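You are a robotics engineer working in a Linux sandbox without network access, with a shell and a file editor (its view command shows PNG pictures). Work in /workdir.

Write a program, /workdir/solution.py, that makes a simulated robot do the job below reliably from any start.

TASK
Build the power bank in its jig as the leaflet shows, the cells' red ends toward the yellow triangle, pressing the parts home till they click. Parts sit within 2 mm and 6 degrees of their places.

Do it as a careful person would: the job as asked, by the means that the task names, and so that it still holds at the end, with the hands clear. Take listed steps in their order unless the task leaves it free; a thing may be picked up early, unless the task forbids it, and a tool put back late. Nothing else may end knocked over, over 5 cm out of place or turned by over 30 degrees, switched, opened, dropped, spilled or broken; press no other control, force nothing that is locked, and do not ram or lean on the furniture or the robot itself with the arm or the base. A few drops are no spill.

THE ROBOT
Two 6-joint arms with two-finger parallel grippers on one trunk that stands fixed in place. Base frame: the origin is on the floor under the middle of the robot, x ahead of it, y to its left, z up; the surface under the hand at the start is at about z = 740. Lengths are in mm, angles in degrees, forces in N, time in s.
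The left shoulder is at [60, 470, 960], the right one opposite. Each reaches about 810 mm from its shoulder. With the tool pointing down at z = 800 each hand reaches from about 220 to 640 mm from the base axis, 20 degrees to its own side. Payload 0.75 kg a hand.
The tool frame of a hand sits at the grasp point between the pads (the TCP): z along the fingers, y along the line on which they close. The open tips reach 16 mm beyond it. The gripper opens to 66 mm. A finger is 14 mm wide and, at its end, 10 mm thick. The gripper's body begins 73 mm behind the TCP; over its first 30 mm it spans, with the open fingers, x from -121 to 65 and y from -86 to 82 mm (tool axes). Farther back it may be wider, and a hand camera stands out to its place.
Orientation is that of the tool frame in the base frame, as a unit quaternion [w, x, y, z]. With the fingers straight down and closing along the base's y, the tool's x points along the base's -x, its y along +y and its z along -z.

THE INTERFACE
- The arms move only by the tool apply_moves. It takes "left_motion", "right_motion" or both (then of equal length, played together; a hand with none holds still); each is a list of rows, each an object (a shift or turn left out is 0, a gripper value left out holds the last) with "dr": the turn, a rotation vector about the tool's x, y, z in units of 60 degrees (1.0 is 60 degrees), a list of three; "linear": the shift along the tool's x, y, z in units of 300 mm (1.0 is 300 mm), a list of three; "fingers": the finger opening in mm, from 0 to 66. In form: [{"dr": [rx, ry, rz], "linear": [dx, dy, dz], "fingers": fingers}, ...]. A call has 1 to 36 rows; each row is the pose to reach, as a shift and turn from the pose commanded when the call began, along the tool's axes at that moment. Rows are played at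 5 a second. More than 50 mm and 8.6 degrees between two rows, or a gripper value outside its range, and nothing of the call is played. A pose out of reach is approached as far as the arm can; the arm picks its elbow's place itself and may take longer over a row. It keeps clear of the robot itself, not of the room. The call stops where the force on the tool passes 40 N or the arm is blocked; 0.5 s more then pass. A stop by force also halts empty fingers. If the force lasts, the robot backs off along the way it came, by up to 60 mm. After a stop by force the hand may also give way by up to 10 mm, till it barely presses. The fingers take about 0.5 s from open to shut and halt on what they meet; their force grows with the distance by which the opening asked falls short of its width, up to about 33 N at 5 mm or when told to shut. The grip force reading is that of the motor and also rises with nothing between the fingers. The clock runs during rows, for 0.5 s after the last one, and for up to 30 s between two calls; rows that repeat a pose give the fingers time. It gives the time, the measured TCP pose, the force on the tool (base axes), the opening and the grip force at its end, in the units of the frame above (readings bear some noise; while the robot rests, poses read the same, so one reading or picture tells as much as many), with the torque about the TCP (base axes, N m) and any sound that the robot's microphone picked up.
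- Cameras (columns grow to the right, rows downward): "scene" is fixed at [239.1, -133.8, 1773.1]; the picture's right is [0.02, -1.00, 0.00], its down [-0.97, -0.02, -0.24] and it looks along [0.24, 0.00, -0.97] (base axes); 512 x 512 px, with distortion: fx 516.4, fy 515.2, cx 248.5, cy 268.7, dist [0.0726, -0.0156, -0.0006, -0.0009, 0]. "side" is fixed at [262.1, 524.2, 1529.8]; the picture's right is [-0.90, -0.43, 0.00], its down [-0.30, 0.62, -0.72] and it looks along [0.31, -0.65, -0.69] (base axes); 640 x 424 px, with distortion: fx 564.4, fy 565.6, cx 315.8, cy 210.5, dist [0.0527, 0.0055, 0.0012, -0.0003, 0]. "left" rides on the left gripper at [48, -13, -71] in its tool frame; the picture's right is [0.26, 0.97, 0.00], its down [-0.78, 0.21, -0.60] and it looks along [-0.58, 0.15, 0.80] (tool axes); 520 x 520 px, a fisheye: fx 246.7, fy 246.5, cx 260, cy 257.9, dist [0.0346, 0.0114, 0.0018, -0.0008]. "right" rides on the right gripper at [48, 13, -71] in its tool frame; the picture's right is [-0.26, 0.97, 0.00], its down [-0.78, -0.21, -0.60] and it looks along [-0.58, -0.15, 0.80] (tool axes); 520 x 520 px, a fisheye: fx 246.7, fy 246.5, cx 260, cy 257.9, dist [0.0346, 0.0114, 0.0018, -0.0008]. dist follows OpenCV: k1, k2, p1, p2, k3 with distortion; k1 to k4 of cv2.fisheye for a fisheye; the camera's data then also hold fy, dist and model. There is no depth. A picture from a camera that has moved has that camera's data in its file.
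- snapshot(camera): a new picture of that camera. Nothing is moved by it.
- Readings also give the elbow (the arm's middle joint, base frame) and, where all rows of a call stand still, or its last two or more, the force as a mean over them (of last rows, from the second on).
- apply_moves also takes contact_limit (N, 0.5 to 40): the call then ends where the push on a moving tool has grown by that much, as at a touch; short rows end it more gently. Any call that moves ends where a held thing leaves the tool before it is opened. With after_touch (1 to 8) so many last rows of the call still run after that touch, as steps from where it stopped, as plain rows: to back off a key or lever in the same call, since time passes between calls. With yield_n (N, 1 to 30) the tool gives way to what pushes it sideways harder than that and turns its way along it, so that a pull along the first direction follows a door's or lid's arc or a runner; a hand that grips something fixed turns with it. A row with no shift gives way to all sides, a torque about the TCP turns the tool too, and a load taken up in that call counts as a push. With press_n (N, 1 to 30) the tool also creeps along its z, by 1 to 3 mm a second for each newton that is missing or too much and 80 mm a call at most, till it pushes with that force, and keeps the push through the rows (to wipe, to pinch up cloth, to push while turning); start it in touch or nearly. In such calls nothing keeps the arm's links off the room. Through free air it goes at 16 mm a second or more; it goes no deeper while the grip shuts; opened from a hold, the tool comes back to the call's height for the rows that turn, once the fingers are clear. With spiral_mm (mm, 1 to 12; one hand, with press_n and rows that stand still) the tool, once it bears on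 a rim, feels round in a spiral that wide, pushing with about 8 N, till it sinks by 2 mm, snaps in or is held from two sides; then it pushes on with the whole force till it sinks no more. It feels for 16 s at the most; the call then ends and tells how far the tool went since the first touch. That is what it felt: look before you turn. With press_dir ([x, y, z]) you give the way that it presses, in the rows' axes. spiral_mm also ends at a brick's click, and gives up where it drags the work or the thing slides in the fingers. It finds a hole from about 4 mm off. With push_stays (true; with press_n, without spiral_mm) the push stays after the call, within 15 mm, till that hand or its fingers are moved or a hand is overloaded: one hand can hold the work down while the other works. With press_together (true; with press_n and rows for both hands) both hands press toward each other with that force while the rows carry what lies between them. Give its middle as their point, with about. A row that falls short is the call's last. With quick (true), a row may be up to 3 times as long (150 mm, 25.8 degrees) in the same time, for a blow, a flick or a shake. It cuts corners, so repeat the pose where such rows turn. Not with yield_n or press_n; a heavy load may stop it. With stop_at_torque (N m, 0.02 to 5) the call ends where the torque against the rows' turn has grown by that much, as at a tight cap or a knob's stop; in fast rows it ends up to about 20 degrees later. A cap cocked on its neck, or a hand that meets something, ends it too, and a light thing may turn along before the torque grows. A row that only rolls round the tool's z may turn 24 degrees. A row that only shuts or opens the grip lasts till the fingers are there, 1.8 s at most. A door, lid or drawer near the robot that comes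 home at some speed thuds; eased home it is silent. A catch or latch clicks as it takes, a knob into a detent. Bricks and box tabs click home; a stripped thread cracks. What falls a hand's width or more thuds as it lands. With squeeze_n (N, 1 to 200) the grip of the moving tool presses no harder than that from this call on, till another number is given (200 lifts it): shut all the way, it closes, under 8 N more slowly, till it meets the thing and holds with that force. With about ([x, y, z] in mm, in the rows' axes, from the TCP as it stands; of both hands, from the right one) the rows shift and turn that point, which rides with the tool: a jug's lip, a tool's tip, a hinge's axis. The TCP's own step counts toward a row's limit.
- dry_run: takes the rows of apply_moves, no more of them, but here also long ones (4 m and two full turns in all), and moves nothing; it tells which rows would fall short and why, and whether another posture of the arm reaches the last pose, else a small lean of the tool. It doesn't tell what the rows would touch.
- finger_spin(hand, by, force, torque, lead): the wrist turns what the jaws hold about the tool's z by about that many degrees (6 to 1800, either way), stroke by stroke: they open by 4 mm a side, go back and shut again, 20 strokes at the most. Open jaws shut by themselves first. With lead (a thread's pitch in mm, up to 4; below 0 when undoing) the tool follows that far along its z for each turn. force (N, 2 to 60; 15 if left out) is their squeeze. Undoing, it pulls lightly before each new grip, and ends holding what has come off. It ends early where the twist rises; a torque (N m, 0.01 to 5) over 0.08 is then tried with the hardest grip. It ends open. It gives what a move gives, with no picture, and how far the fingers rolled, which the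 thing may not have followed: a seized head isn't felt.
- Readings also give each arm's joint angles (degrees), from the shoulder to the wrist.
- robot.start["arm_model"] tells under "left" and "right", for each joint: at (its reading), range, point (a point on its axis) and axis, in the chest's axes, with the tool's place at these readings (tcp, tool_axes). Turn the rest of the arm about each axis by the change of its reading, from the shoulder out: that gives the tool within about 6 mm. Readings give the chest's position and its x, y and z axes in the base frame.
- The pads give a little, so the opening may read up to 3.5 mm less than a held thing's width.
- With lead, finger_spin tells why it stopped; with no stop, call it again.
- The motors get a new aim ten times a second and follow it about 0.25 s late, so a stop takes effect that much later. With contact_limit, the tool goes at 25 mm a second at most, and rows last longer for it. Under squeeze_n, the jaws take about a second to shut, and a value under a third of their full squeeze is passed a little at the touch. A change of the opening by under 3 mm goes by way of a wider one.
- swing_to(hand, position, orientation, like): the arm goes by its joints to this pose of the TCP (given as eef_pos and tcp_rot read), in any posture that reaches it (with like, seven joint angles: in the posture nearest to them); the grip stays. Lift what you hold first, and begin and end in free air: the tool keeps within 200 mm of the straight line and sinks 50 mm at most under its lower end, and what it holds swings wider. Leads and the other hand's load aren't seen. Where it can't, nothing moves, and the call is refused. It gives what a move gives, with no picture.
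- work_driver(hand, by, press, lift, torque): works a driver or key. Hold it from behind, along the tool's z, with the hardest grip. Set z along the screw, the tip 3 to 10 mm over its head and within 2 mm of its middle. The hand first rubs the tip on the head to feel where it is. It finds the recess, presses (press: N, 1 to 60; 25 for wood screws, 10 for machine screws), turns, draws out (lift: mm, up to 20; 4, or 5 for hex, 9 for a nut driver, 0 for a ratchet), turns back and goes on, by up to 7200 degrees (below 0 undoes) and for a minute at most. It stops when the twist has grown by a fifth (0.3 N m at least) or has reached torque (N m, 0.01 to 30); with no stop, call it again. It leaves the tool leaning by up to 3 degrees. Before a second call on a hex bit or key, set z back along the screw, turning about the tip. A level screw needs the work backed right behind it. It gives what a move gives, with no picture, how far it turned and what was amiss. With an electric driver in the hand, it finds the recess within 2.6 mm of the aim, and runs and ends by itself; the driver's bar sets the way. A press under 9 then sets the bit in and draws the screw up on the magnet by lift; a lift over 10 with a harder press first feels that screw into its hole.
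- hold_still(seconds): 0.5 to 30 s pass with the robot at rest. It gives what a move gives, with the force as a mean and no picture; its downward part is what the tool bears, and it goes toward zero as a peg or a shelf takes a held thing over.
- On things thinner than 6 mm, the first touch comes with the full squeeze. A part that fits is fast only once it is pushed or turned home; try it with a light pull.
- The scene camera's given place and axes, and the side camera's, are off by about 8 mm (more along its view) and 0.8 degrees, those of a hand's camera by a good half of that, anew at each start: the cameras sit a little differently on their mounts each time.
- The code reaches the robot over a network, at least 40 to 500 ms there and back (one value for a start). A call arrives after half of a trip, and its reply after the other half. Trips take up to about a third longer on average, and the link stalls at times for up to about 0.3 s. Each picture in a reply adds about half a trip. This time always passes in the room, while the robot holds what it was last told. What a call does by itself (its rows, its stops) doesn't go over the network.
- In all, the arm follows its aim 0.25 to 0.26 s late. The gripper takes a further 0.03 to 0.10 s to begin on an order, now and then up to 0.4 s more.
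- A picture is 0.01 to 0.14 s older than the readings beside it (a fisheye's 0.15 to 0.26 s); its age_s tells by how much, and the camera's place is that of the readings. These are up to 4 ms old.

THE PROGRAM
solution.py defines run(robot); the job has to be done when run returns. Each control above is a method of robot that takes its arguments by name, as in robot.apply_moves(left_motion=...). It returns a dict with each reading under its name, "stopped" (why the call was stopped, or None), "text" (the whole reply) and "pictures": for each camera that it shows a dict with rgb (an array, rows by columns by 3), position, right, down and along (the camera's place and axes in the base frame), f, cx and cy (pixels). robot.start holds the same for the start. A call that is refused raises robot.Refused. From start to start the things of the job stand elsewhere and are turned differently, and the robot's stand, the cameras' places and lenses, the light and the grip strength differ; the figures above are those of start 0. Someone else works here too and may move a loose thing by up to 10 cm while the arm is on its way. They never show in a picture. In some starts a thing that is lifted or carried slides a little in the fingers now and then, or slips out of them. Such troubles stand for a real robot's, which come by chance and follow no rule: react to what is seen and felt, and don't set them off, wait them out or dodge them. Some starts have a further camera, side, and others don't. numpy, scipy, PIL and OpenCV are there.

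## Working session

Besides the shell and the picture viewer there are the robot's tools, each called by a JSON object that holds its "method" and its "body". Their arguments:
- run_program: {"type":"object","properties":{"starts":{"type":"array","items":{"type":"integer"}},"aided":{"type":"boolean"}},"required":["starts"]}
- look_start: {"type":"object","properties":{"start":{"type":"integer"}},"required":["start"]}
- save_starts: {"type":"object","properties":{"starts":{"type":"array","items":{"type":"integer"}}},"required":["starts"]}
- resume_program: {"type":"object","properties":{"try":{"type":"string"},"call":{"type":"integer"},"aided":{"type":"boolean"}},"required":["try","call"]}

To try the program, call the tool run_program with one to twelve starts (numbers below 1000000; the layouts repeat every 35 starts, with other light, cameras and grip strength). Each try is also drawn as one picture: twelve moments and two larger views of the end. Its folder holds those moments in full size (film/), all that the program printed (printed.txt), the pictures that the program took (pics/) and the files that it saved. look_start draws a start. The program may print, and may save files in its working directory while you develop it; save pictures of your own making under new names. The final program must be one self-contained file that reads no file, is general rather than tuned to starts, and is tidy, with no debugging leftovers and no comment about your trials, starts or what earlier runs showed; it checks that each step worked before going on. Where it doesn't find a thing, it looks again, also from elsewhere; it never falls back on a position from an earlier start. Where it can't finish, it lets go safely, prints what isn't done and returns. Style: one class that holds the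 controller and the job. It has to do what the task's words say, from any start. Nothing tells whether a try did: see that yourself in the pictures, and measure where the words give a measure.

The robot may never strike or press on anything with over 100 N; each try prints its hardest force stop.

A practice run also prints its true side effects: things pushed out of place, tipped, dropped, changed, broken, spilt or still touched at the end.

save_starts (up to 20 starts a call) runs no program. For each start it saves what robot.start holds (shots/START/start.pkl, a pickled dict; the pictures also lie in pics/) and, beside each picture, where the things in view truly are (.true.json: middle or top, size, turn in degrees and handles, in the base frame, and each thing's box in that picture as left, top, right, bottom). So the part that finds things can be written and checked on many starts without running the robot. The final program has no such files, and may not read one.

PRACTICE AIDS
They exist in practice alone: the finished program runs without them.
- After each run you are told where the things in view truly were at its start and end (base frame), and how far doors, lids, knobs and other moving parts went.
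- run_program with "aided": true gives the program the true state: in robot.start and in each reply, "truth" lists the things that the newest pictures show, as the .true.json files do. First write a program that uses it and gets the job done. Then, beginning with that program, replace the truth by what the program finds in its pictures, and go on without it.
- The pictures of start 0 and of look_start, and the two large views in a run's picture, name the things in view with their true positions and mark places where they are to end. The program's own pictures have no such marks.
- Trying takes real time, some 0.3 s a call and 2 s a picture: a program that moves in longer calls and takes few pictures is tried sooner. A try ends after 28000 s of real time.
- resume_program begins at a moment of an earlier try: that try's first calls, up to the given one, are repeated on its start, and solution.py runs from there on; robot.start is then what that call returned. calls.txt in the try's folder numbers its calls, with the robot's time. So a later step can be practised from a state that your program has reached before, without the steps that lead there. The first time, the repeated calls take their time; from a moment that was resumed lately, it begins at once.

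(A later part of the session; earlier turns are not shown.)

```bash
cd /workdir && cat src/d_vision.py; cat lib/dev.py | head -80; cat fm.py
```

```text
# --------------------------------------------------------------------- vision

OPPONENT = np.array([[0.3, 0.3, 0.3], [0.9, -0.9, 0.0], [0.5, 0.5, -1.0]], np.float32)
BLOOM = 0.5  # pixels by which bright areas may seem to swell


def camera_pose(picture):
    left, _, right = np.linalg.svd(np.array([picture[k] for k in ("right", "down", "along")], float).T)
    pose = shift(*picture["position"])
    pose[:3, :3] = left @ right
    return pose


def view_of(picture):
    """A picture with its lens and the pose of its camera."""
    rgb = np.ascontiguousarray(picture["rgb"][..., :3])
    return Record(rgb=rgb, tones=rgb.astype(np.float32) @ OPPONENT.T, pose=camera_pose(picture),
                  fisheye=picture.get("model") == "fisheye",
                  dist=np.r_[picture.get("dist", []), np.zeros(5)][:5],
                  focal=np.array([picture["f"], picture.get("fy", picture["f"])], float),
                  centre=np.array([picture["cx"], picture["cy"]], float),
                  usable=np.ones(rgb.shape[:2], np.uint8), novelty=np.ones(rgb.shape[:2], np.float32), fingers=[])


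def project(view, points):
    """The pixels of points in the base frame."""
    local = (points - view.pose[:3, 3]) @ view.pose[:3, :3]
    k = view.dist
    if view.fisheye:
        radius = np.hypot(local[..., 0], local[..., 1]) + 1e-9
        angle = np.arctan2(radius, local[..., 2])
        square = np.minimum(angle * angle, 2.5)
        bent = angle * (1 + square * (k[0] + square * (k[1] + square * (k[2] + square * k[3]))))
        flat = local[..., :2] * (bent / radius)[..., None]
    else:
        depth = np.maximum(local[..., 2], 1.0)
        x, y = local[..., 0] / depth, local[..., 1] / depth
        square = np.minimum(x * x + y * y, 1.5)
        scale = 1 + square * (k[0] + square * (k[1] + square * k[4]))
        flat = np.stack([x * scale + 2 * k[2] * x * y + k[3] * (square + 2 * x * x),
                         y * scale + k[2] * (square + 2 * y * y) + 2 * k[3] * x * y], -1)
    return flat * view.focal + view.centre


def sample(image, pixels, mode=cv2.INTER_LINEAR):
    """An image's values at a two-dimensional array of pixels."""
    return cv2.remap(image, pixels.astype(np.float32), None, mode)


def in_sight(view, pixels):
    return sample(view.usable, pixels[None], cv2.INTER_NEAREST)[0] > 0


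def body(model, pose, barred=False):
    """A model in a pose; no part is sought on a barred body."""
    return Record(model=model, pose=pose, barred=barred)


def cast(bodies, origin, rays, favoured=0):
    """The depth, shaded colour and index of the body that each ray meets first, and how squarely it does.

    So many of the first bodies are seen even where they have sunk a little into the others.
    """
    depth = np.full(len(rays), np.inf)
    colour = np.zeros((len(rays), 3))
    owner, square = np.full(len(rays), -1), np.ones(len(rays))
    for index, thing in enumerate(bodies):
        model, rot = thing.model, thing.pose[:3, :3]
        start, along = (origin - thing.pose[:3, 3]) @ rot, rays @ rot + 1e-9
        first, second = (model.low - start) / along, (model.high - start) / along
        enter, leave = np.minimum(first, second).max(1), np.maximum(first, second).min(1)
        near = np.flatnonzero((enter <= leave + 1e-3) & (leave > 0) & (enter < depth))
        height = (model.planes[:, :3] @ start + model.planes[:, 3]).astype(np.float32)[:, None]
        for begin in range(0, len(near), 2000):
            chosen = near[begin:begin + 2000]
            slope = model.planes[:, :3] @ along[chosen].T.astype(np.float32)
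            slope[slope == 0] = 1e-9
            reach = -height / slope
            entries = np.where(slope < 0, reach, np.float32(-1))
            enter = np.maximum.reduceat(entries, model.starts)
            leave = np.minimum.reduceat(np.where(slope > 0, reach, np.float32(1e9)), model.starts)
            enter = np.where((enter < leave) & (enter > 0), enter, np.inf)
            solid, enter = enter.argmin(0), enter.min(0) + 1.5 * (index >= favoured > 0)
            hit = enter < depth[chosen]
            face = (entries[:, hit] * (model.owners[:, None] == solid[hit])).argmax(0)
            light = 0.62 + 0.38 * np.clip(model.planes[face, :3] @ rot[2], -0.3, 1)
            chosen = chosen[hit]
            depth[chosen], owner[chosen], square[chosen] = enter[hit], index, -slope[face, hit]
            colour[chosen] = model.colours[face] * light[:, None]
    return depth, colour, owner, square


def outline(view, group, others, spacing=3.0):
    """Points on the visible edges of a group of bodies, with the contrast expected there.

    A face seen at a glancing angle mirrors what lies behind it.
    """
    origin = view.pose[:3, 3]
    points, tangents = [], []
    for thing in group:
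        edges = thing.model.edges @ thing.pose[:3, :3].T
        first, last = edges[:, 0] + thing.pose[:3, 3], edges[:, 1] + thing.pose[:3, 3]
        facing = np.einsum("ijk,ik->ij", edges[:, 2:], origin - first) > 0
        crease = np.einsum("ij,ij->i", edges[:, 2], edges[:, 3]) < 0.85
        drawn = (facing[:, 0] != facing[:, 1]) | (crease & facing[:, 0])
        first, last = first[drawn], last[drawn]
        length = np.linalg.norm(project(view, last) - project(view, first), axis=1)
        count = np.where(length > 0.8, np.clip(np.round(length / spacing), 1, 70), 0).astype(int)
        edge = np.repeat(np.arange(len(count)), count)
        part = (np.arange(len(edge)) - np.repeat(np.cumsum(count) - count, count) + 0.5) / count[edge]
        points.append(first[edge] + part[:, None] * (last - first)[edge])
        tangents.append(unit(last - first)[edge])
    points, tangents = np.vstack(points), np.vstack(tangents)
    if len(points):
        seen = in_sight(view, project(view, points))
        points, tangents = points[seen], tangents[seen]
    bodies = group + others + view.fingers
    distance = np.linalg.norm(points - origin, axis=1)
    rays = (points - origin) / distance[:, None]
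    aside = unit(np.cross(rays, tangents)) / view.focal[0]
    seen = cast(bodies, origin, rays, len(group))[0] > distance - 0.15
    points, tangents, rays, aside = points[seen], tangents[seen], rays[seen], aside[seen]
    rays = np.vstack([rays + 0.8 * aside, rays - 0.8 * aside])
    _, colour, owner, square = cast(bodies, origin, rays, len(group))
    glancing = (square < 0.5) & (owner < len(group))
    gloss = (1 - square[glancing, None]) ** 4
    mirrored = cast(others, origin, rays[glancing])[1]
    colour[glancing] = np.sqrt((1 - gloss) * colour[glancing] ** 2 + gloss * mirrored ** 2)
    colour, owner = colour.reshape(2, -1, 3), owner.reshape(2, -1)
    contrast = (colour[0] - colour[1]) @ OPPONENT.T
    strength = np.linalg.norm(contrast, axis=1)
    keep = (strength > 7) & (owner >= 0).all(0) & (owner < len(group)).any(0)
    return Record(points=points[keep], tangents=tangents[keep], contrast=unit(contrast[keep]),
                  weight=np.minimum(strength[keep] / 45, 1.0), view=view)


def edge_normals(edges, motion):
    """The pixels of moved edge points and the directions across their edges."""
    view = edges.view
    points, tangents = apply(motion, edges.points), edges.tangents @ motion[:3, :3].T
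    pixels = project(view, points)
    along = unit(project(view, points + 0.1 * tangents) - pixels)
    return pixels, along, np.stack([-along[:, 1], along[:, 0]], 1)


def edge_response(change, contrast):
    """How well changes of tone agree with the expected contrast, from 0 to 1."""
    agreed = np.maximum((change * contrast).sum(-1), 0)
    return agreed * agreed / ((np.linalg.norm(change, axis=-1) + 1e-3) * (agreed + 14))


def probe(edges, motion, reach):
    """For each edge point, the three best edges in the picture within reach pixels."""
    pixels, along, across = edge_normals(edges, motion)
    steps = np.arange(-2 * reach - 3, 2 * reach + 4) / 2
    line = pixels[:, None] + steps[:, None] * across[:, None]
    profile = sum(sample(edges.view.tones, line + side * along[:, None]) for side in (-1, 0, 1)) / 3
    change = (profile[:, 4:] + profile[:, 3:-1] - profile[:, 1:-3] - profile[:, :-4]) / 1.5
    slope = (change * edges.contrast[:, None]).sum(-1)
    before, middle, after = slope[:, :-2], slope[:, 1:-1], slope[:, 2:]
    quality = edge_response(change, edges.contrast[:, None])[:, 1:-1]
    quality = quality * ((middle >= before) & (middle > after) & (middle > 3))
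    place = steps[3:-3] + 0.25 * (after - before) / np.maximum(2 * middle - before - after, 1e-6)
    best = np.argsort(-quality, axis=1)[:, :3]
    return Record(pixels=pixels, across=across, place=np.take_along_axis(place, best, 1),
                  quality=np.take_along_axis(quality, best, 1))


def best_slide(edges, reach):
    """The shift in the base frame, across the line of sight, that best lays edges on the picture."""
    view = edges.view
    pick = np.unique(np.linspace(0, len(edges.points) - 1, 220).astype(int))
    points, weight = edges.points[pick], edges.weight[pick]
    pixels, _, across = (values[pick] for values in edge_normals(edges, np.eye(4)))
    middle = np.average(points, 0, np.linalg.norm(points - view.pose[:3, 3], axis=1) ** -2)
    sight = middle - view.pose[:3, 3]
    size = np.linalg.norm(sight) / view.focal[0]
    first = unit(np.cross(sight, view.pose[:3, 1]))
    axes = np.array([first, unit(np.cross(sight, first))]) * size
    flow = np.stack([project(view, points + axis) - pixels for axis in axes], 1)
    stride = max(1.0, reach / size / 18)
    steps = np.arange(-reach / size, reach / size + 1e-6, stride)
    grid = np.array([step for step in product(steps, steps) if np.hypot(*step) <= reach / size] or [(0, 0)])
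    moved = pixels[:, None] + grid @ flow
    aside = (0.7 + 0.6 * stride) * across[:, None]
    change = sample(view.tones, moved + aside) - sample(view.tones, moved - aside)
    score = weight @ edge_response(change, edges.contrast[pick, None])
    score *= 1 - 0.1 * (grid ** 2).sum(1) * (size / reach) ** 2
    return grid[score.argmax()] @ axes


def edge_slopes(edges, motion, across, handle):
    """How far each point moves across its edge for the six motions of the handle frame."""
    points = apply(motion, edges.points)
    pixels = project(edges.view, points)
    gradient = np.stack([((project(edges.view, points + 0.05 * axis) - pixels) * across).sum(1) / 0.05
                         for axis in handle[:3, :3].T], 1)
    return np.hstack([gradient, np.cross(apply(inverse(handle), points), gradient)])


def matches(found, offset, width):
    """The distance to the likeliest edge of each point, and the trust it deserves."""
    errors = found.place - offset[:, None]
    trust = found.quality / (1 + (errors / width) ** 2) ** 2
    best = trust.argmax(1)[:, None]
    return np.take_along_axis(errors, best, 1)[:, 0], np.take_along_axis(trust, best, 1)[:, 0]


def fit(views, group, others, handle, sigma, search=0.0, reaches=(6, 3, 2), start=None, rigid=False):
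    """Moves a group of bodies onto its edges in the views.

    The motion is sought in the frame handle, where sigma tells how far it may be expected
    to go. search is how far to look for the group first; with rigid, the others go along.
    The result holds the motion, the share of the edges that was found, and what the
    pictures alone tell about the motion.
    """
    def motion_of(values):
        return handle @ twist(values) @ inverse(handle)

    def traced(values):
        moved = [body(thing.model, motion_of(values) @ thing.pose) for thing in group + others]
        sets = [outline(view, moved[:len(group)], moved[len(group):] if rigid else others) for view in views]
        return [edges for edges in sets if len(edges.points) >= 8], inverse(motion_of(values))

    step = np.zeros(6) if start is None else np.array(start, float)
    result = Record(motion=np.eye(4), step=step, score=0.0, count=0, handle=handle,
                    information=np.zeros((6, 6)), pull=np.zeros(6))
    sets, back = traced(step)
    if sets and search:
        step[:3] += best_slide(sets[-1], search) @ handle[:3, :3]
        sets, back = traced(step)
    for stage, reach in enumerate(reaches):
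        if stage == len(reaches) - 1 and stage:
            sets, back = traced(step)
        if not sets:
            return result
        found = [probe(edges, motion_of(step) @ back, reach) for edges in sets]
        for width in (0.7 * reach, 0.5 * reach, 0.4 * reach, 0.35 * reach):
            information, pull, agreed, total = np.zeros((6, 6)), np.zeros(6), 0.0, 0.0
            motion = motion_of(step) @ back
            for edges, hits in zip(sets, found):
                offset = ((project(edges.view, apply(motion, edges.points)) - hits.pixels) * hits.across).sum(1)
                errors, trust = matches(hits, offset, width)
                slopes = edge_slopes(edges, motion, hits.across, shift(*(handle[:3, :3] @ step[:3])) @ handle)
                weight = trust * edges.weight / (0.3 + 0.5 * width ** 2)
                swelling = weight * edges.contrast[:, 0] / np.sqrt(weight @ edges.contrast[:, 0] ** 2 + BLOOM ** -2)
                information += slopes.T @ (slopes * weight[:, None]) - np.outer(swelling @ slopes, swelling @ slopes)
                pull += slopes.T @ (weight * errors) - swelling @ slopes * (swelling @ errors)
                agreed += edges.weight @ np.minimum(matches(hits, offset, 1.5)[1] / 0.6, 1)
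                total += edges.weight.sum()
            step = step + np.linalg.solve(information + np.diag(sigma ** -2.0), pull - step / sigma ** 2)
    result.motion, result.step, result.score, result.count = motion_of(step), step, agreed / total, total
    result.information, result.pull = information, step / sigma ** 2
    return result


# development harness: builds the namespace from src/, logs calls and views
import glob,pickle,time,sys,os
SRC=''.join(open(f).read() for f in sorted(glob.glob('/workdir/src/*.py')))
exec(compile(SRC,'/workdir/v/built.py','exec'));open('/workdir/v/built.py','w').write(SRC)
np.set_printoptions(precision=2,suppress=True,linewidth=200)
def six(T):return untwist(T)*[1,1,1,1/DEG,1/DEG,1/DEG]
def draw(view,bodies,others=(),c=None,span=None,n=560,gamma=.65,dots=True):
    e=outline(view,list(bodies),list(others),1.5);px=project(view,e.points)
    if c is None and len(px): x0,y0=np.maximum(px.min(0)-12,0).astype(int);s=int(np.ptp(px,axis=0).max()+24)
    elif c is None: x0=y0=0;s=520
    else: s=span;x0,y0=(project(view,np.array(c,float))-s/2).astype(int)
    k=n/s;im=cv2.warpAffine(np.ascontiguousarray(view.rgb[...,::-1]),np.array([[k,0,-x0*k],[0,k,-y0*k]],float),(n,n),flags=cv2.INTER_CUBIC)
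    im=(255*(im/255.)**gamma).astype(np.uint8)
    for p in px if dots else []:
        u,v=np.round((p-[x0,y0])*k).astype(int)
        if 0<=u<n-1 and 0<=v<n-1:im[v:v+2,u:u+2]=(0,255,0)
    return im
class Spy:
    def __init__(s,robot):s.r=robot;s.start=robot.start;s.Refused=robot.Refused;s.n=0;s.keys=set();s.last=robot.start;s.truth=robot.start.get('truth')
    def __getattr__(s,k):
        f=getattr(s.r,k)
        def g(**kw):
            r=f(**kw);s.n+=1;s.last=r
            if r.get('truth') is not None:s.truth=r['truth']
            extra=[l for l in r.get('text','').split('\n') if l and not l.startswith(('clock','left','right','chest'))]
            new=set(r)-s.keys;s.keys|=new
            
            if extra and k!='snapshot':print('  [%d %s]'%(s.n,k),' | '.join(extra)[:400])
            return r
        return g
def true_things(robot):
    t=robot.truth;return t['things'] if isinstance(t,dict) else t
TRUE_NAME={'cell':'lithium cell','indicator':'charge indicator','button':'power button','window':'indicator window'}
def shot_things(s):
    import json
    th={}
    for f in glob.glob(f'/workdir/shots/{s%35}/pics/*.true.json'):
        for t in json.load(open(f))['things']: th[(t['name'],tuple(t['centre']))]=t
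    return list(th.values())
# fm.py out cols run:start:n,n,n ...   montage of fit pictures (last view only unless n ends with +)
import sys,glob,cv2
from tools_montage import mont
ims=[];L=[]
for a in sys.argv[3:]:
    r,s,ns=a.split(':')
    for n in ns.split(','):
        im=cv2.imread(glob.glob('/workdir/runs/%s_start%s/f%03d_*'%(r,s,int(n.strip('+'))))[0])
        for k in range(0 if n.endswith('+') else im.shape[1]-300,im.shape[1],300):ims.append(im[:,k:k+300]);L.append(s+'#'+n)
mont(ims,'/workdir/v/%s.png'%sys.argv[1],int(sys.argv[2]),labels=L)
```

```bash
cd /workdir; cat sol_wig.py | head -80; ls runs | tail -30
```

```text
import sys; sys.path.insert(0,'/workdir')
from lib.xp import *
import json
START=int(os.getcwd().split('start')[1]);rng=np.random.default_rng(START)
OUT=open('pecks.jsonl','w',buffering=1)
class X(Traced):
    keep=False
    def run(s):
        s.prepare();s.take_stock()
        for part in s.parts:
            if part.name in('lower shell','torch panel','port panel','upper shell'):
                try:s.build_in(part);part.done=True
                except Mishap as e:s.log('FAIL',e);break
        s.finish()
    def wrist(s,arm,pose,point,offsets):
        joints=s.solve(arm,pose)
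        def state(j):h=s.hand(arm,j);return np.r_[apply(h,point)[:2],untwist(h@inverse(pose))[5]/DEG]
        J=np.array([state(joints+d)-state(joints) for d in np.eye(6)[3:]*.01]).T/.01
        return np.c_[np.zeros((len(offsets),3)),np.linalg.solve(J,np.transpose(offsets)).T]
    def insert(s,part,hold):
        arm,touch=hold.arm,hold.grip.touch
        twin=inverse(s.seat_of(part))@hold.pose
        rim={'lower shell':7.1,'upper shell':9.4}.get(part.name,9.7);low=max(hold.rise,part.kind.rest)
        goal=lambda h,o=(0,0):shift(z=h)@s.seat_of(part)@shift(*o)@twin@inverse(part.in_hand)
        bottom=lambda:apply(part.in_hand@inverse(twin),(0,0,part.model.low[2]))
        def err(h):
            b=shift(z=part.model.low[2]);return six(inverse(shift(z=h)@s.seat_of(part)@b)@s.hand(arm)@part.in_hand@inverse(twin)@b).round(2).tolist()
        def relook():
            a=part.in_hand;v=s.look(arm);r=s.refit_held(arm,v);s.refit_assembly(v,s.seat_of(part)[:3,3]);return r,six(inverse(a)@part.in_hand).round(2).tolist()
        for h in(rim+15,rim+7):
            s.travel(arm,goal(h))
            if relook()[0]:return
        n=0 if getattr(part,'tested',0) or part is s.parts[0] else 12;part.tested=1
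        half=max(part.model.high[:2]);h=max(rim-5,low-1)
        def circling(top,end,radii,o,centre=np.zeros(3)):
            t=np.arange(len(radii));ph=rng.uniform(0,6.3)
            off=np.c_[np.cos(t*.85+ph),np.sin(t*.85+ph),np.sin(t*.53+ph)*.5/half/DEG]*np.array(radii)[:,None]+centre
            return list(np.array([s.solve(arm,goal(z,o)) for z in np.linspace(top,end,len(radii))])+s.wrist(arm,goal(rim,o),bottom(),off))
        order=rng.permutation(4)
        for k in range(n+6):
            o=rng.uniform(-.8,.8,2)*(k<n and k>=4);variant=int(order[k%4]) if k<n else (0,2,1)[k%3];t=s.robot.n;mid=None
            s.move(arm,goal(rim+11,o),stride=3)
            lead=s.line(arm,arm.joints,s.solve(arm,goal(rim+2.5,o)),1.2)
            if variant<2:
                R=(1.2,2.2)[variant];s.glide(arm,lead+circling(rim+2.3,h,R*np.minimum(1,np.minimum(np.arange(30)/3,np.arange(30)[::-1]/4)),o),free=False,holds=2)
            elif variant==2:
                s.glide(arm,lead+s.line(arm,lead[-1],s.solve(arm,goal(rim-2,o)),.8),free=False,holds=1);mid=err(rim-2)
                here=s.hand(arm);g=goal(rim+mid[2]-2,o);c=-np.r_[(apply(here,bottom())-apply(g,bottom()))[:2],untwist(here@inverse(g))[5]/DEG]
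                path=circling(rim-2,h,np.r_[np.linspace(0,3,26),2,1,0],o,c);keep=arm.joints;arm.joints=np.r_[s.solve(arm,goal(rim-1.9,o))[:3],keep[3:]]
                s.glide(arm,path,free=False,holds=2)
            else:s.glide(arm,lead+s.line(arm,lead[-1],s.solve(arm,goal(h,o)),.8),free=False,holds=2)
            e=err(h);f=arm.force.round(1).tolist();heard=s.robot.last.get('heard');true=s.true(part)
            rec=dict(part=part.name,start=START,arm=arm.name,w=hold.grip.width,lean=round(float(np.arccos(-goal(0)[2,2].clip(-1,1))/DEG)),k=k,v=variant,o=o.round(2).tolist(),h=h,e=e,mid=mid,f=f,heard=heard,n=t)
            if k>=n and e[2]<2.5:print(json.dumps(dict(rec,d=None,slid=False)),file=OUT);break
            s.move(arm,goal(rim+12),stride=1.5);s.move(arm,goal(rim+6),stride=1.2)
            slid,d=relook()
            print(json.dumps(dict(rec,d=d,slid=bool(slid))),file=OUT)
            if slid:return
        if not s.clicked:s.move(arm,goal(low-.8),stride=.8,free=False)
        s.release(arm,hold.gap)
        if not s.clicked:
            view=s.look(arm);s.refit_assembly(view,s.seat_of(part)[:3,3]);part.pose=shift(z=part.kind.rest)@s.seat_of(part);s.track(part,[view],spread(1,1,1.5,1,1,2))
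def run(robot):
    Quiet.cap=1750;go(robot,X)
029_start7
029_start8
029_start9
030_start17
031_start17
032_start17
033_start17
034_start17
035_start11
035_start17
035_start18
035_start19
035_start21
035_start24
035_start26
035_start4
036_start26
037_start17
038_start10
038_start11
038_start12
038_start13
038_start17
038_start18
038_start19
038_start26
038_start6
038_start7
038_start8
038_start9
```

```bash
cd /workdir && for s in 17 8 9 10 12 11 6; do echo "== $s"; a=$(grep 'STEP 10' runs/038_start$s/log.txt | awk '{print $1}'); ./lg 038 $s $a | awk '/STEP 11/{exit} {print}' | grep -v -E 'refit|settle' | head -34 | cut -c1-150; done
```

```text
== 17
 450 1402 pressed port panel -0.4 clicked TRUE(329 0 771 h0)
 450 1402 DONE port panel TRUE(329 0 771 h0) clicks 9
 450 1402 STEP 10 upper shell cpu 244 mem 218
 450 1402 plan upper shell right w47.8 g0.0 take 0.4 lean 8 gap 63.8 leave 0.8 lean 8 rise 0.0 SEAT 0.1s
 459 1422 held 0.93 386 gap 47.2 [0.47 0.09 -0.32 0.12 -0.03 -0.34] (379.4 -189.5 781.2 h-0.4) TRUE(377 -187 781 h0) #95
 461 1427 held 0.86 376 gap 47.2 [0.04 0.02 0.04 0.15 0.1 -0.01] (416.3 -5.4 799.3 h-0.3) TRUE(413 -2 799 h0 t1) #96
 463 1430 held 0.84 378 gap 47.2 [0.01 -0.01 0.05 -0.01 -0.02 -0.] (416.8 -2.3 795.1 h-0.4) TRUE(414 1 795 h0) #97
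 466 1442 RECOVER the upper shell does not go in
 468 1445 plan upper shell right w47.8 g0.0 take - leave 4.9 lean 8 rise 0.0 SEAT 0.6s
 470 1447 held 0.85 375 gap 47.2 [-0.03 -0.01 0.01 0.04 0.02 0.02] (416.1 -3.6 795.3 h-0.3) TRUE(413 -1 795 h0) #98
 472 1450 held 0.82 375 gap 47.2 [-0.02 -0. 0.01 -0.04 0.01 0.01] (418.3 -3.2 793.3 h-0.1) TRUE(415 0 793 h0 t1) #99
 475 1461 RECOVER the upper shell does not go in
 477 1464 plan upper shell right w47.8 g0.0 take - leave 0.5 lean 8 rise 0.0 (array([308., 84., 745.]), 30, 'up1.0') 0.5s
 479 1468 held 0.13 378 gap 47.2 [-0.27 -0.01 -0.07 -0.08 0.11 0.06] (307.3 85.5 763.4 h30.1) TRUE(304 88 762 h31 t1) #100
 482 1479 release (308.9 85.4 746.9 h30.1) seat (417.3 -3.6 776.1 h-0.2) gap 47.2 [-10.9 -24.7 6.7]
 486 1484 locate upper shell at [309. 85.] 0.51 m80 (309.3 85.2 746.8 h30.1) TRUE(306 87 746 h31) #102 4.6s
 489 1499 overview scene
 495 1519 locate upper shell at [309. 85.] 0.45 m108 (309.8 85.4 745.9 h30.4) TRUE(306 87 746 h31) #103 4.9s
 500 1541 locate upper shell at [330. 96.] 0.43 m83 (310.4 85.3 745.6 h30.2) TRUE(306 87 746 h31) #104 5.2s
 505 1560 locate upper shell at [243. 36.] 0.03 m-155 (219.4 57.5 812.9 h155.2 up0.89) TRUE(306 87 746 h31) #105 5.6s
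 510 1581 locate upper shell at [421. 149.] 0.14 m-107 (395.1 133.0 747.2 h30.3) TRUE(306 87 746 h31) #106 5.0s
 510 1581 plan upper shell left w47.8 g0.0 take 0.5 lean 8 gap 63.8 leave 0.9 lean 8 rise 0.0 SEAT 0.1s
 514 1599 locate upper shell at [311. 85.] 0.48 m69 (311.2 84.8 745.6 h30.3) TRUE(306 87 746 h31) #108 4.5s
 516 1607 locate upper shell at [310. 85.] 0.42 m93 (310.5 85.3 745.7 h30.3) TRUE(306 87 746 h31) #110 4.9s
 523 1633 held 0.05 391 gap 47.6 [0.4 -0.01 0.74 -0. -0.15 -0.07] (310.6 84.8 767.3 h30.6) TRUE(307 87 768 h31) #111
 525 1639 held 0.87 409 gap 47.6 [0.27 0.02 -0.03 0.42 0.06 -0.03] (416.3 -1.9 798.7 h-0.1) TRUE(414 1 799 h0) #112
 527 1643 held 0.85 404 gap 47.6 [-0.08 -0.01 -0. 0.21 -0. -0.03] (417.5 -3.7 794.3 h-0.4) TRUE(415 -1 794 h0) #113
 530 1653 release (417.5 -3.6 780.3 h-0.5) seat (416.9 -3.0 776.4 h-0.4) gap 47.6 [1.7 -2.5 4.9]
 [540] snap
 540 1679 push left 3.3333333333333335 [-0.41 0.17 1.16] [2. -2.2 7.8]
 541 1682 pressed upper shell 1.2 clicked TRUE(414 0 777 h0)
 541 1682 DONE upper shell TRUE(414 0 777 h0) clicks 10
== 8
 891 2569 pressed port panel 0.4 clicked TRUE(280 200 771 h0)
 891 2569 DONE port panel TRUE(280 200 771 h0) clicks 9
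 891 2569 STEP 10 upper shell cpu 488 mem 227
 891 2569 plan upper shell left w47.8 g0.0 take 0.0 lean 0 gap 63.8 leave 0.0 lean 0 rise 0.0 SEAT 0.1s
 901 2592 held 0.93 422 gap 47.3 [0.07 0. -0.19 -0.3 0.02 0.32] (325.0 15.1 777.8 h-0.3) TRUE(327 15 777 h0 t2) #177
 903 2596 held 0.88 405 gap 47.3 [-0. -0.01 0.03 -0.12 0. 0.03] (363.6 198.3 800.6 h-0.4) TRUE(365 198 801 h0) #178
 905 2598 held 0.86 412 gap 47.3 [0.03 0. 0.02 -0.12 0.03 -0.] (362.5 200.2 793.5 h-0.3) TRUE(364 200 794 h0 t1) #179
 908 2606 RECOVER the upper shell does not go in
 910 2608 plan upper shell left w47.8 g0.0 take - leave 4.0 lean 1 rise 0.0 SEAT 0.1s
 912 2610 held 0.88 415 gap 47.3 [-0.02 -0. 0.02 0.07 0.53 -0.01] (362.0 201.5 800.9 h-0.2) TRUE(364 201 802 h0) #180
 914 2612 held 0.86 407 gap 47.3 [0.03 0.02 -0.07 0.02 0.05 0.02] (364.2 199.5 793.0 h-0.2) TRUE(366 199 793 h0) #181
 917 2620 RECOVER the upper shell does not go in
 919 2622 plan upper shell left w47.8 g0.0 take - leave 7.9 lean 0 rise 0.0 SEAT 0.3s
 921 2624 held 0.88 422 gap 47.3 [0.1 -0.02 -0.09 0.22 1.82 -0.04] (362.7 200.4 800.4 h-0.2) TRUE(364 200 801 h0 t1) #182
 923 2626 held 0.86 411 gap 47.3 [-0.05 -0.02 0.02 0.01 -0.02 0.02] (364.8 198.9 793.1 h-0.3) TRUE(366 199 794 h0) #183
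 926 2634 release (364.0 200.0 778.9 h-0.3) seat (363.4 200.3 776.1 h-0.3) gap 47.3 [1.6 -3.2 6.2]
 933 2647 overview scene
 939 2665 push left 3.3333333333333335 [0.71 -0.62 2.33] [-1.4 1.7 6.2]
 [940] snap
 940 2667 push left 6.666666666666667 [0.23 0.12 1.31] [5.9 -5.4 10.1]
 941 2669 pressed upper shell 1.3 clicked TRUE(365 200 777 h0)
 941 2669 DONE upper shell TRUE(365 200 777 h0) clicks 10
== 9
 686 1954 pressed port panel 0.2 clicked TRUE(280 200 771 h1)
 686 1954 DONE port panel TRUE(280 200 771 h1) clicks 9
 686 1954 STEP 10 upper shell cpu 354 mem 221
 686 1954 plan upper shell left w47.8 g0.0 take 0.0 lean 0 gap 63.8 leave 0.0 lean 0 rise 0.0 SEAT 0.1s
 697 1981 held 0.90 410 gap 47.2 [0.22 0.01 -0.33 0.76 -0.03 -0.23] (327.2 13.7 776.6 h-0.7) TRUE(327 13 777 h0 t1) #146
 699 1985 held 0.88 408 gap 47.2 [-0.01 0.01 -0.14 0.62 0.05 0.02] (364.7 202.2 799.1 h-0.2) TRUE(363 202 799 h0 t1) #147
 701 1988 held 0.88 402 gap 47.2 [0.02 -0. -0.03 0.26 0.03 -0.] (366.3 200.9 791.9 h-0.3) TRUE(365 201 792 h0 t1) #148
 704 1997 release (365.5 200.7 778.2 h-0.4) seat (366.1 200.6 775.9 h-0.4) gap 47.2 [-1. 0.5 5.4]
 [712] snap
 712 2016 push left 3.3333333333333335 [-0.13 0.29 1.79] [2.4 -3.6 5.8]
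 713 2019 pressed upper shell 1.8 clicked TRUE(364 200 777 h0)
 713 2019 DONE upper shell TRUE(364 200 777 h0) clicks 10
== 10
 569 1656 pressed port panel 0.6 clicked TRUE(280 100 771 h0)
 569 1656 DONE port panel TRUE(280 100 771 h0) clicks 9
 569 1656 STEP 10 upper shell cpu 258 mem 221
 569 1656 plan upper shell left w47.8 g3.3 take 1.8 lean 16 gap 63.8 leave 3.7 lean 16 rise 0.2 SEAT 0.6s
 579 1680 held 0.85 652 gap 47.4 [-0.09 0.09 -0.04 0.7 -0.04 0.16] (323.3 -81.8 773.0 h0.4) TRUE(328 -85 773 h0) #115
 581 1685 held 0.84 636 gap 47.4 [-0.04 -0.01 -0.07 0.36 0.06 -0.12] (357.2 104.0 799.0 h0.1) TRUE(363 101 799 h0) #116
 583 1688 held 0.87 633 gap 47.4 [-0. -0.02 -0.05 0.07 0.01 -0.03] (358.2 103.7 790.8 h-0.1) TRUE(364 101 791 h0) #117
 586 1698 release (360.9 102.8 782.6 h-0.1) seat (358.9 103.6 776.1 h-0.0) gap 47.4 [-2.4 2.8 12.1]
 590 1704 locate upper shell at [359. 103.] 0.84 m283 (360.8 102.8 782.1 h0.1) TRUE(367 100 782 h0 t3) #119 4.5s
 596 1732 wiggle [0.93 -0.16 1.] -> [0.78 -0.12 0.89] [0. 1.4 10.8]
 597 1734 push left 1.6666666666666667 [0.58 0.14 8.78] [-0.6 0.8 6.3]
 598 1736 push left 3.3333333333333335 [0.38 0.4 8.48] [-1.2 0.2 8.8]
 599 1738 push left 5.0 [0.24 0.44 8.38] [0. 0.8 9.6]
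 600 1741 push left 6.666666666666667 [0.24 0.34 8.08] [4.1 -6.7 14.]
 601 1743 push left 8.333333333333334 [0.14 0.5 8.18] [0.2 -0.1 13.]
 602 1745 push left 10.0 [0.14 0.42 7.96] [5. -7.3 17.]
 603 1747 pressed upper shell 8.0 TRUE(366 100 782 h0 t3)
 608 1760 locate upper shell at [359. 103.] 0.93 m443 (360.2 102.7 781.6 h-0.0) TRUE(366 100 782 h0 t3) #120 6.1s
 613 1786 wiggle [-0.08 0.47 1.] -> [1.08 -0.89 0.54] [-0.2 0.3 12.4]
 614 1788 push left 1.6666666666666667 [0.55 -0.1 8.66] [-4.1 5.8 5.3]
 615 1790 push left 3.3333333333333335 [0.43 0.13 8.57] [0. -0.6 7.7]
 616 1792 push left 5.0 [0.33 0.13 8.37] [-1.1 4.9 9.7]
 617 1794 push left 6.666666666666667 [0.23 0.13 8.27] [3.4 -4. 13.9]
 618 1796 push left 8.333333333333334 [0.18 0.02 8.17] [-0.3 0.9 14.]
 619 1798 push left 10.0 [0.18 0.12 8.17] [3.2 -2.7 15.6]
 620 1800 pressed upper shell 8.2 TRUE(366 101 782 h0 t3)
 625 1815 locate upper shell at [360. 103.] 0.92 m439 (360.0 103.2 781.7 h-0.3) TRUE(366 101 782 h0 t3) #121 7.3s
 630 1841 wiggle [0.33 0.07 1.] -> [1.64 -1.25 0.7] [-1.8 4.5 8.5]
 631 1843 push left 1.6666666666666667 [1.24 -0.83 8.53] [2.6 -2.7 6.2]
 632 1845 push left 3.3333333333333335 [0.74 0.2 8.46] [-1.7 2.6 7.1]
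 633 1847 push left 5.0 [0.65 0.24 8.48] [-0.1 1.3 8.3]
 634 1849 push left 6.666666666666667 [0.48 0.2 8.27] [-0.1 0.7 10.1]
 635 1851 push left 8.333333333333334 [0.48 0.2 8.17] [6.2 -10.2 14.5]
 636 1853 push left 10.0 [0.32 0.26 8.16] [1.6 -0.8 13.]
== 12
 673 1987 pressed port panel 1.0 clicked TRUE(280 200 771 h-1)
 673 1987 DONE port panel TRUE(280 200 771 h-1) clicks 9
 673 1987 STEP 10 upper shell cpu 339 mem 223
 673 1987 plan upper shell left w47.8 g0.0 take 0.0 lean 0 gap 63.8 leave 0.0 lean 0 rise 0.0 SEAT 0.2s
 682 2006 held 0.91 429 gap 47.2 [-0.12 0.12 -0.36 0.52 0.05 0.19] (327.2 14.2 776.8 h-0.4) TRUE(327 15 777 h0) #137
 684 2010 held 0.89 419 gap 47.2 [-0.02 0.02 -0.01 0.37 0. 0.02] (365.7 199.1 800.9 h0.1) TRUE(365 200 801 h0) #138
 686 2014 held 0.87 418 gap 47.2 [0.02 -0.01 -0.09 0.22 0.08 -0.01] (365.6 199.2 793.1 h-0.1) TRUE(365 200 793 h0) #139
 689 2023 RECOVER the upper shell does not go in
 691 2025 plan upper shell left w47.8 g0.0 take - leave 4.0 lean 1 rise 0.0 SEAT 0.2s
 693 2027 held 0.89 422 gap 47.2 [-0.01 -0.01 0.03 0.06 0.26 0.01] (365.2 198.4 799.7 h-0.0) TRUE(364 200 800 h0 t1) #140
 695 2030 held 0.86 421 gap 47.2 [0.01 -0.01 -0.08 0.06 0.07 -0.01] (365.1 199.9 793.1 h-0.0) TRUE(365 201 793 h0) #141
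 698 2040 release (366.9 198.0 781.7 h-0.2) seat (365.7 199.0 776.0 h-0.1) gap 47.2 [1.2 0.2 12.]
 710 2074 wiggle [-0.4 0.17 1.] -> [0.35 -0.4 0.48] [1.1 -0.2 13.6]
 711 2076 push left 1.6666666666666667 [0.12 -0.12 9.34] [-0.2 0.2 6.9]
 712 2078 push left 3.3333333333333335 [0. 0. 9.33] [1.4 -1. 11.1]
 713 2080 push left 5.0 [0.11 0.15 9.63] [4.9 -4.9 12.5]
 714 2082 push left 6.666666666666667 [-0.11 0.48 9.73] [-1.7 2.4 9.1]
 715 2084 push left 8.333333333333334 [-0.21 0.68 9.63] [2.6 -2.5 15.7]
 716 2086 push left 10.0 [-0.21 0.68 9.53] [1.1 -1.8 16.]
 717 2088 pressed upper shell 9.5 TRUE(366 200 782 h0 t3)
 722 2102 locate upper shell at [367. 198.] 0.92 m427 (366.2 198.7 782.0 h-0.3) TRUE(366 200 782 h0 t3) #143 7.0s
 727 2127 wiggle [0.49 -0. 1.] -> [1.22 -1.12 0.87] [1. 0.7 11.8]
 728 2129 push left 1.6666666666666667 [-1.63 1.3 8.23] [-3. 1.8 3.6]
 729 2131 push left 3.3333333333333335 [-2.15 1.86 6.74] [-0.8 1. 4.]
 730 2133 push left 5.0 [-2.5 1.9 4.24] [0.4 -2. 6.]
 731 2135 push left 6.666666666666667 [-2.66 2.06 1.94] [0.5 -2.4 10.2]
 [732] snap
 732 2137 push left 8.333333333333334 [-1.93 2.12 1.51] [0.9 -1.2 15.8]
 733 2139 pressed upper shell 1.5 clicked TRUE(365 200 777 h0)
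 733 2139 DONE upper shell TRUE(365 200 777 h0) clicks 10
== 11
 663 1894 pressed port panel 1.1 clicked TRUE(279 201 771 h0)
 663 1894 DONE port panel TRUE(279 201 771 h0) clicks 9
 663 1894 STEP 10 upper shell cpu 285 mem 227
 663 1894 plan upper shell left w47.8 g0.0 take 0.0 lean 0 gap 63.8 leave 0.0 lean 0 rise 0.0 SEAT 0.2s
 675 1926 held 0.95 413 gap 47.3 [-0.28 0.19 -0.07 -0.05 -0.09 0.03] (328.8 14.2 778.2 h0.2) TRUE(328 15 778 h0 t1) #134
 677 1930 held 0.90 407 gap 47.3 [-0. 0.01 -0.03 -0.04 0. 0.04] (365.2 200.1 802.2 h0.5) TRUE(365 201 802 h0) #135
 679 1933 held 0.87 404 gap 47.3 [-0. -0.03 -0.03 -0.05 0.04 -0.01] (364.1 202.1 791.8 h0.5) TRUE(364 203 792 h0) #136
 [682] pop, pop
 683 1946 RECOVER the upper shell does not go in
 685 1948 put_aside
 685 1948 release (361.8 201.0 804.4 h0.2) seat (364.3 200.5 776.2 h0.2) gap 47.3 [1.3 -0.9 -1.1]
 693 1965 locate upper shell at [362. 201.] 0.93 m365 (362.0 199.8 782.6 h1.0) TRUE(362 200 783 h1 t2) #137 7.5s
 693 1965 plan upper shell left w47.8 g0.0 take 0.2 lean 2 gap 63.8 leave 0.1 lean 0 rise 0.0 SEAT 0.4s
 701 1988 held 0.82 287 gap 47.2 [0.32 0.11 -0.4 0.12 -0.29 -0.05] (361.8 200.5 807.3 h0.9) TRUE(362 201 808 h1 t2) #140
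 701 1988 put_aside
 701 1988 release (361.8 200.5 807.3 h0.9) seat (364.8 199.9 776.1 h0.3) gap 47.2 [-1.5 0.3 -9.3]
 709 2007 locate upper shell at [362. 201.] 0.78 m357 (361.3 206.2 780.5 h1.1) TRUE(361 207 781 h1 t15) #141 7.3s
 709 2007 MEND 2
 [711] snap
 713 2027 pressed port panel 9.0 clicked TRUE(280 200 771 h0)
 [715] snap
 717 2038 pressed torch panel 10.0 clicked TRUE(450 200 771 h0)
 717 2038 MENDED given_up 0
 717 2038 plan upper shell left w47.8 g3.3 take 1.3 lean 4 gap 63.8 leave 1.3 lean 0 rise 0.0 SEAT 0.3s
 725 2054 held 0.87 412 gap 47.2 [-0.7 0.15 0.03 0.65 0.2 -0.35] (362.9 204.1 805.2 h0.8 up0.97) TRUE(363 205 806 h0 t15) #144
 727 2058 held 0.92 415 gap 47.2 [-0.04 0. -0.4 0.59 0. 0.05] (366.6 200.1 803.6 h0.3) TRUE(366 201 804 h0 t2) #145
 729 2061 held 0.91 443 gap 47.2 [0.03 -0.03 -0.1 0.57 0.09 0.01] (365.1 200.7 793.1 h0.5) TRUE(365 201 793 h0 t1) #146
 732 2072 release (366.8 198.6 782.9 h0.2) seat (365.2 199.6 776.0 h0.2) gap 47.1 [2.1 -2.2 16.7]
 742 2099 wiggle [-0.34 -0.25 1.] -> [0.48 -0.1 0.58] [-4. 2.3 11.1]
 743 2101 push left 1.6666666666666667 [0.34 0.11 9.22] [-2.6 2.2 7.]
 744 2103 push left 3.3333333333333335 [0.44 0.21 9.12] [0.6 -0.7 8.9]
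 745 2105 push left 5.0 [0.34 0.31 9.02] [4.2 -4.6 10.3]
 746 2107 push left 6.666666666666667 [0.24 0.41 9.02] [-0.5 1.5 12.2]
 747 2109 push left 8.333333333333334 [0.14 0.51 8.92] [2.8 -3.3 14.6]
== 6
 624 1717 pressed port panel 0.7 clicked TRUE(279 200 771 h0)
 624 1717 DONE port panel TRUE(279 200 771 h0) clicks 9
 624 1717 STEP 10 upper shell cpu 298 mem 229
 624 1717 plan upper shell left w47.8 g0.0 take 0.0 lean 0 gap 63.8 leave 0.0 lean 0 rise 0.0 SEAT 0.3s
 633 1737 held 0.91 387 gap 47.2 [0.3 0.07 -0.82 -0.42 0.36 0.18] (325.8 22.1 777.6 h0.8) TRUE(328 16 777 h0 t2) #126
 635 1741 held 0.89 379 gap 47.2 [0.01 -0.01 0.01 -0.09 0.05 0.02] (358.9 207.1 800.1 h0.6) TRUE(364 201 801 h0 t1) #127
 637 1744 held 0.87 379 gap 47.2 [0.01 -0. 0.01 -0.11 -0.01 -0.01] (358.4 207.3 791.1 h1.1) TRUE(363 202 792 h0 t1) #128
 640 1753 release (360.3 205.8 781.0 h0.7) seat (358.9 206.2 776.0 h0.7) gap 47.2 [0.8 0.4 15.]
 651 1783 wiggle [-0.58 0.6 1.] -> [0.78 -0.49 0.74] [-5.9 7.1 11.5]
 652 1785 push left 1.6666666666666667 [0.54 -0.46 9.1] [4.6 -3.4 8.6]
 653 1787 push left 3.3333333333333335 [0.24 -0.27 9.] [5.9 -7.4 9.9]
 654 1789 push left 5.0 [0.06 -0.13 9.02] [4.2 -3.7 9.6]
 655 1791 push left 6.666666666666667 [-0.05 0.17 8.82] [3.8 -4. 12.]
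 656 1793 push left 8.333333333333334 [-0.07 0.12 8.61] [3.8 -4.7 15.6]
 657 1795 push left 10.0 [-0.2 0.19 8.59] [3.8 -3.8 16.7]
 658 1797 pressed upper shell 8.6 TRUE(365 200 782 h0 t3)
 663 1810 locate upper shell at [360. 206.] 0.92 m445 (359.9 206.1 781.5 h0.6) TRUE(365 200 782 h0 t3) #130 7.7s
 669 1838 wiggle [-0.54 -1.01 1.] -> [2.25 -0.63 0.47] [-1.9 0.9 10.2]
 670 1840 push left 1.6666666666666667 [1.82 -0.34 8.87] [0.4 1.2 8.1]
 671 1842 push left 3.3333333333333335 [1.13 0.04 8.94] [-0.5 2.7 6.9]
 672 1844 push left 5.0 [0.68 0.11 8.92] [0.2 1.2 8.5]
 673 1846 push left 6.666666666666667 [0.51 0.22 8.83] [0.9 -2.3 9.6]
 674 1848 push left 8.333333333333334 [0.47 0.17 8.7] [2.5 -5.3 15.9]
 675 1850 push left 10.0 [0.4 0.29 8.61] [-2.8 2.6 13.3]
 676 1852 pressed upper shell 8.6 TRUE(365 201 782 h0 t3)
 681 1864 locate upper shell at [360. 206.] 0.94 m454 (360.5 206.4 781.4 h0.7) TRUE(365 201 782 h0 t3) #131 7.2s
 687 1892 wiggle [-0.14 -0.48 1.] -> [-0.86 0.58 -3.41] [-1.1 1.9 3.9]
 688 1894 push left 3.3333333333333335 [-0.77 0.57 4.02] [1.2 -4.2 9.1]
 689 1896 push left 6.666666666666667 [-0.86 0.8 3.5] [-0.8 0.8 10.6]
 690 1898 push left 10.0 [-0.72 0.58 2.95] [4.2 -6.3 16.1]
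 691 1900 push left 13.333333333333334 [-0.76 0.62 2.82] [5.3 -7.6 18.6]
 [692] pop
 692 1902 push left 16.666666666666668 [-1.1 0.77 2.5] [5.6 -7.9 21.5]
 693 1904 push left 20.0 [-1.02 1.28 2.28] [7.7 -8.8 24.5]
```

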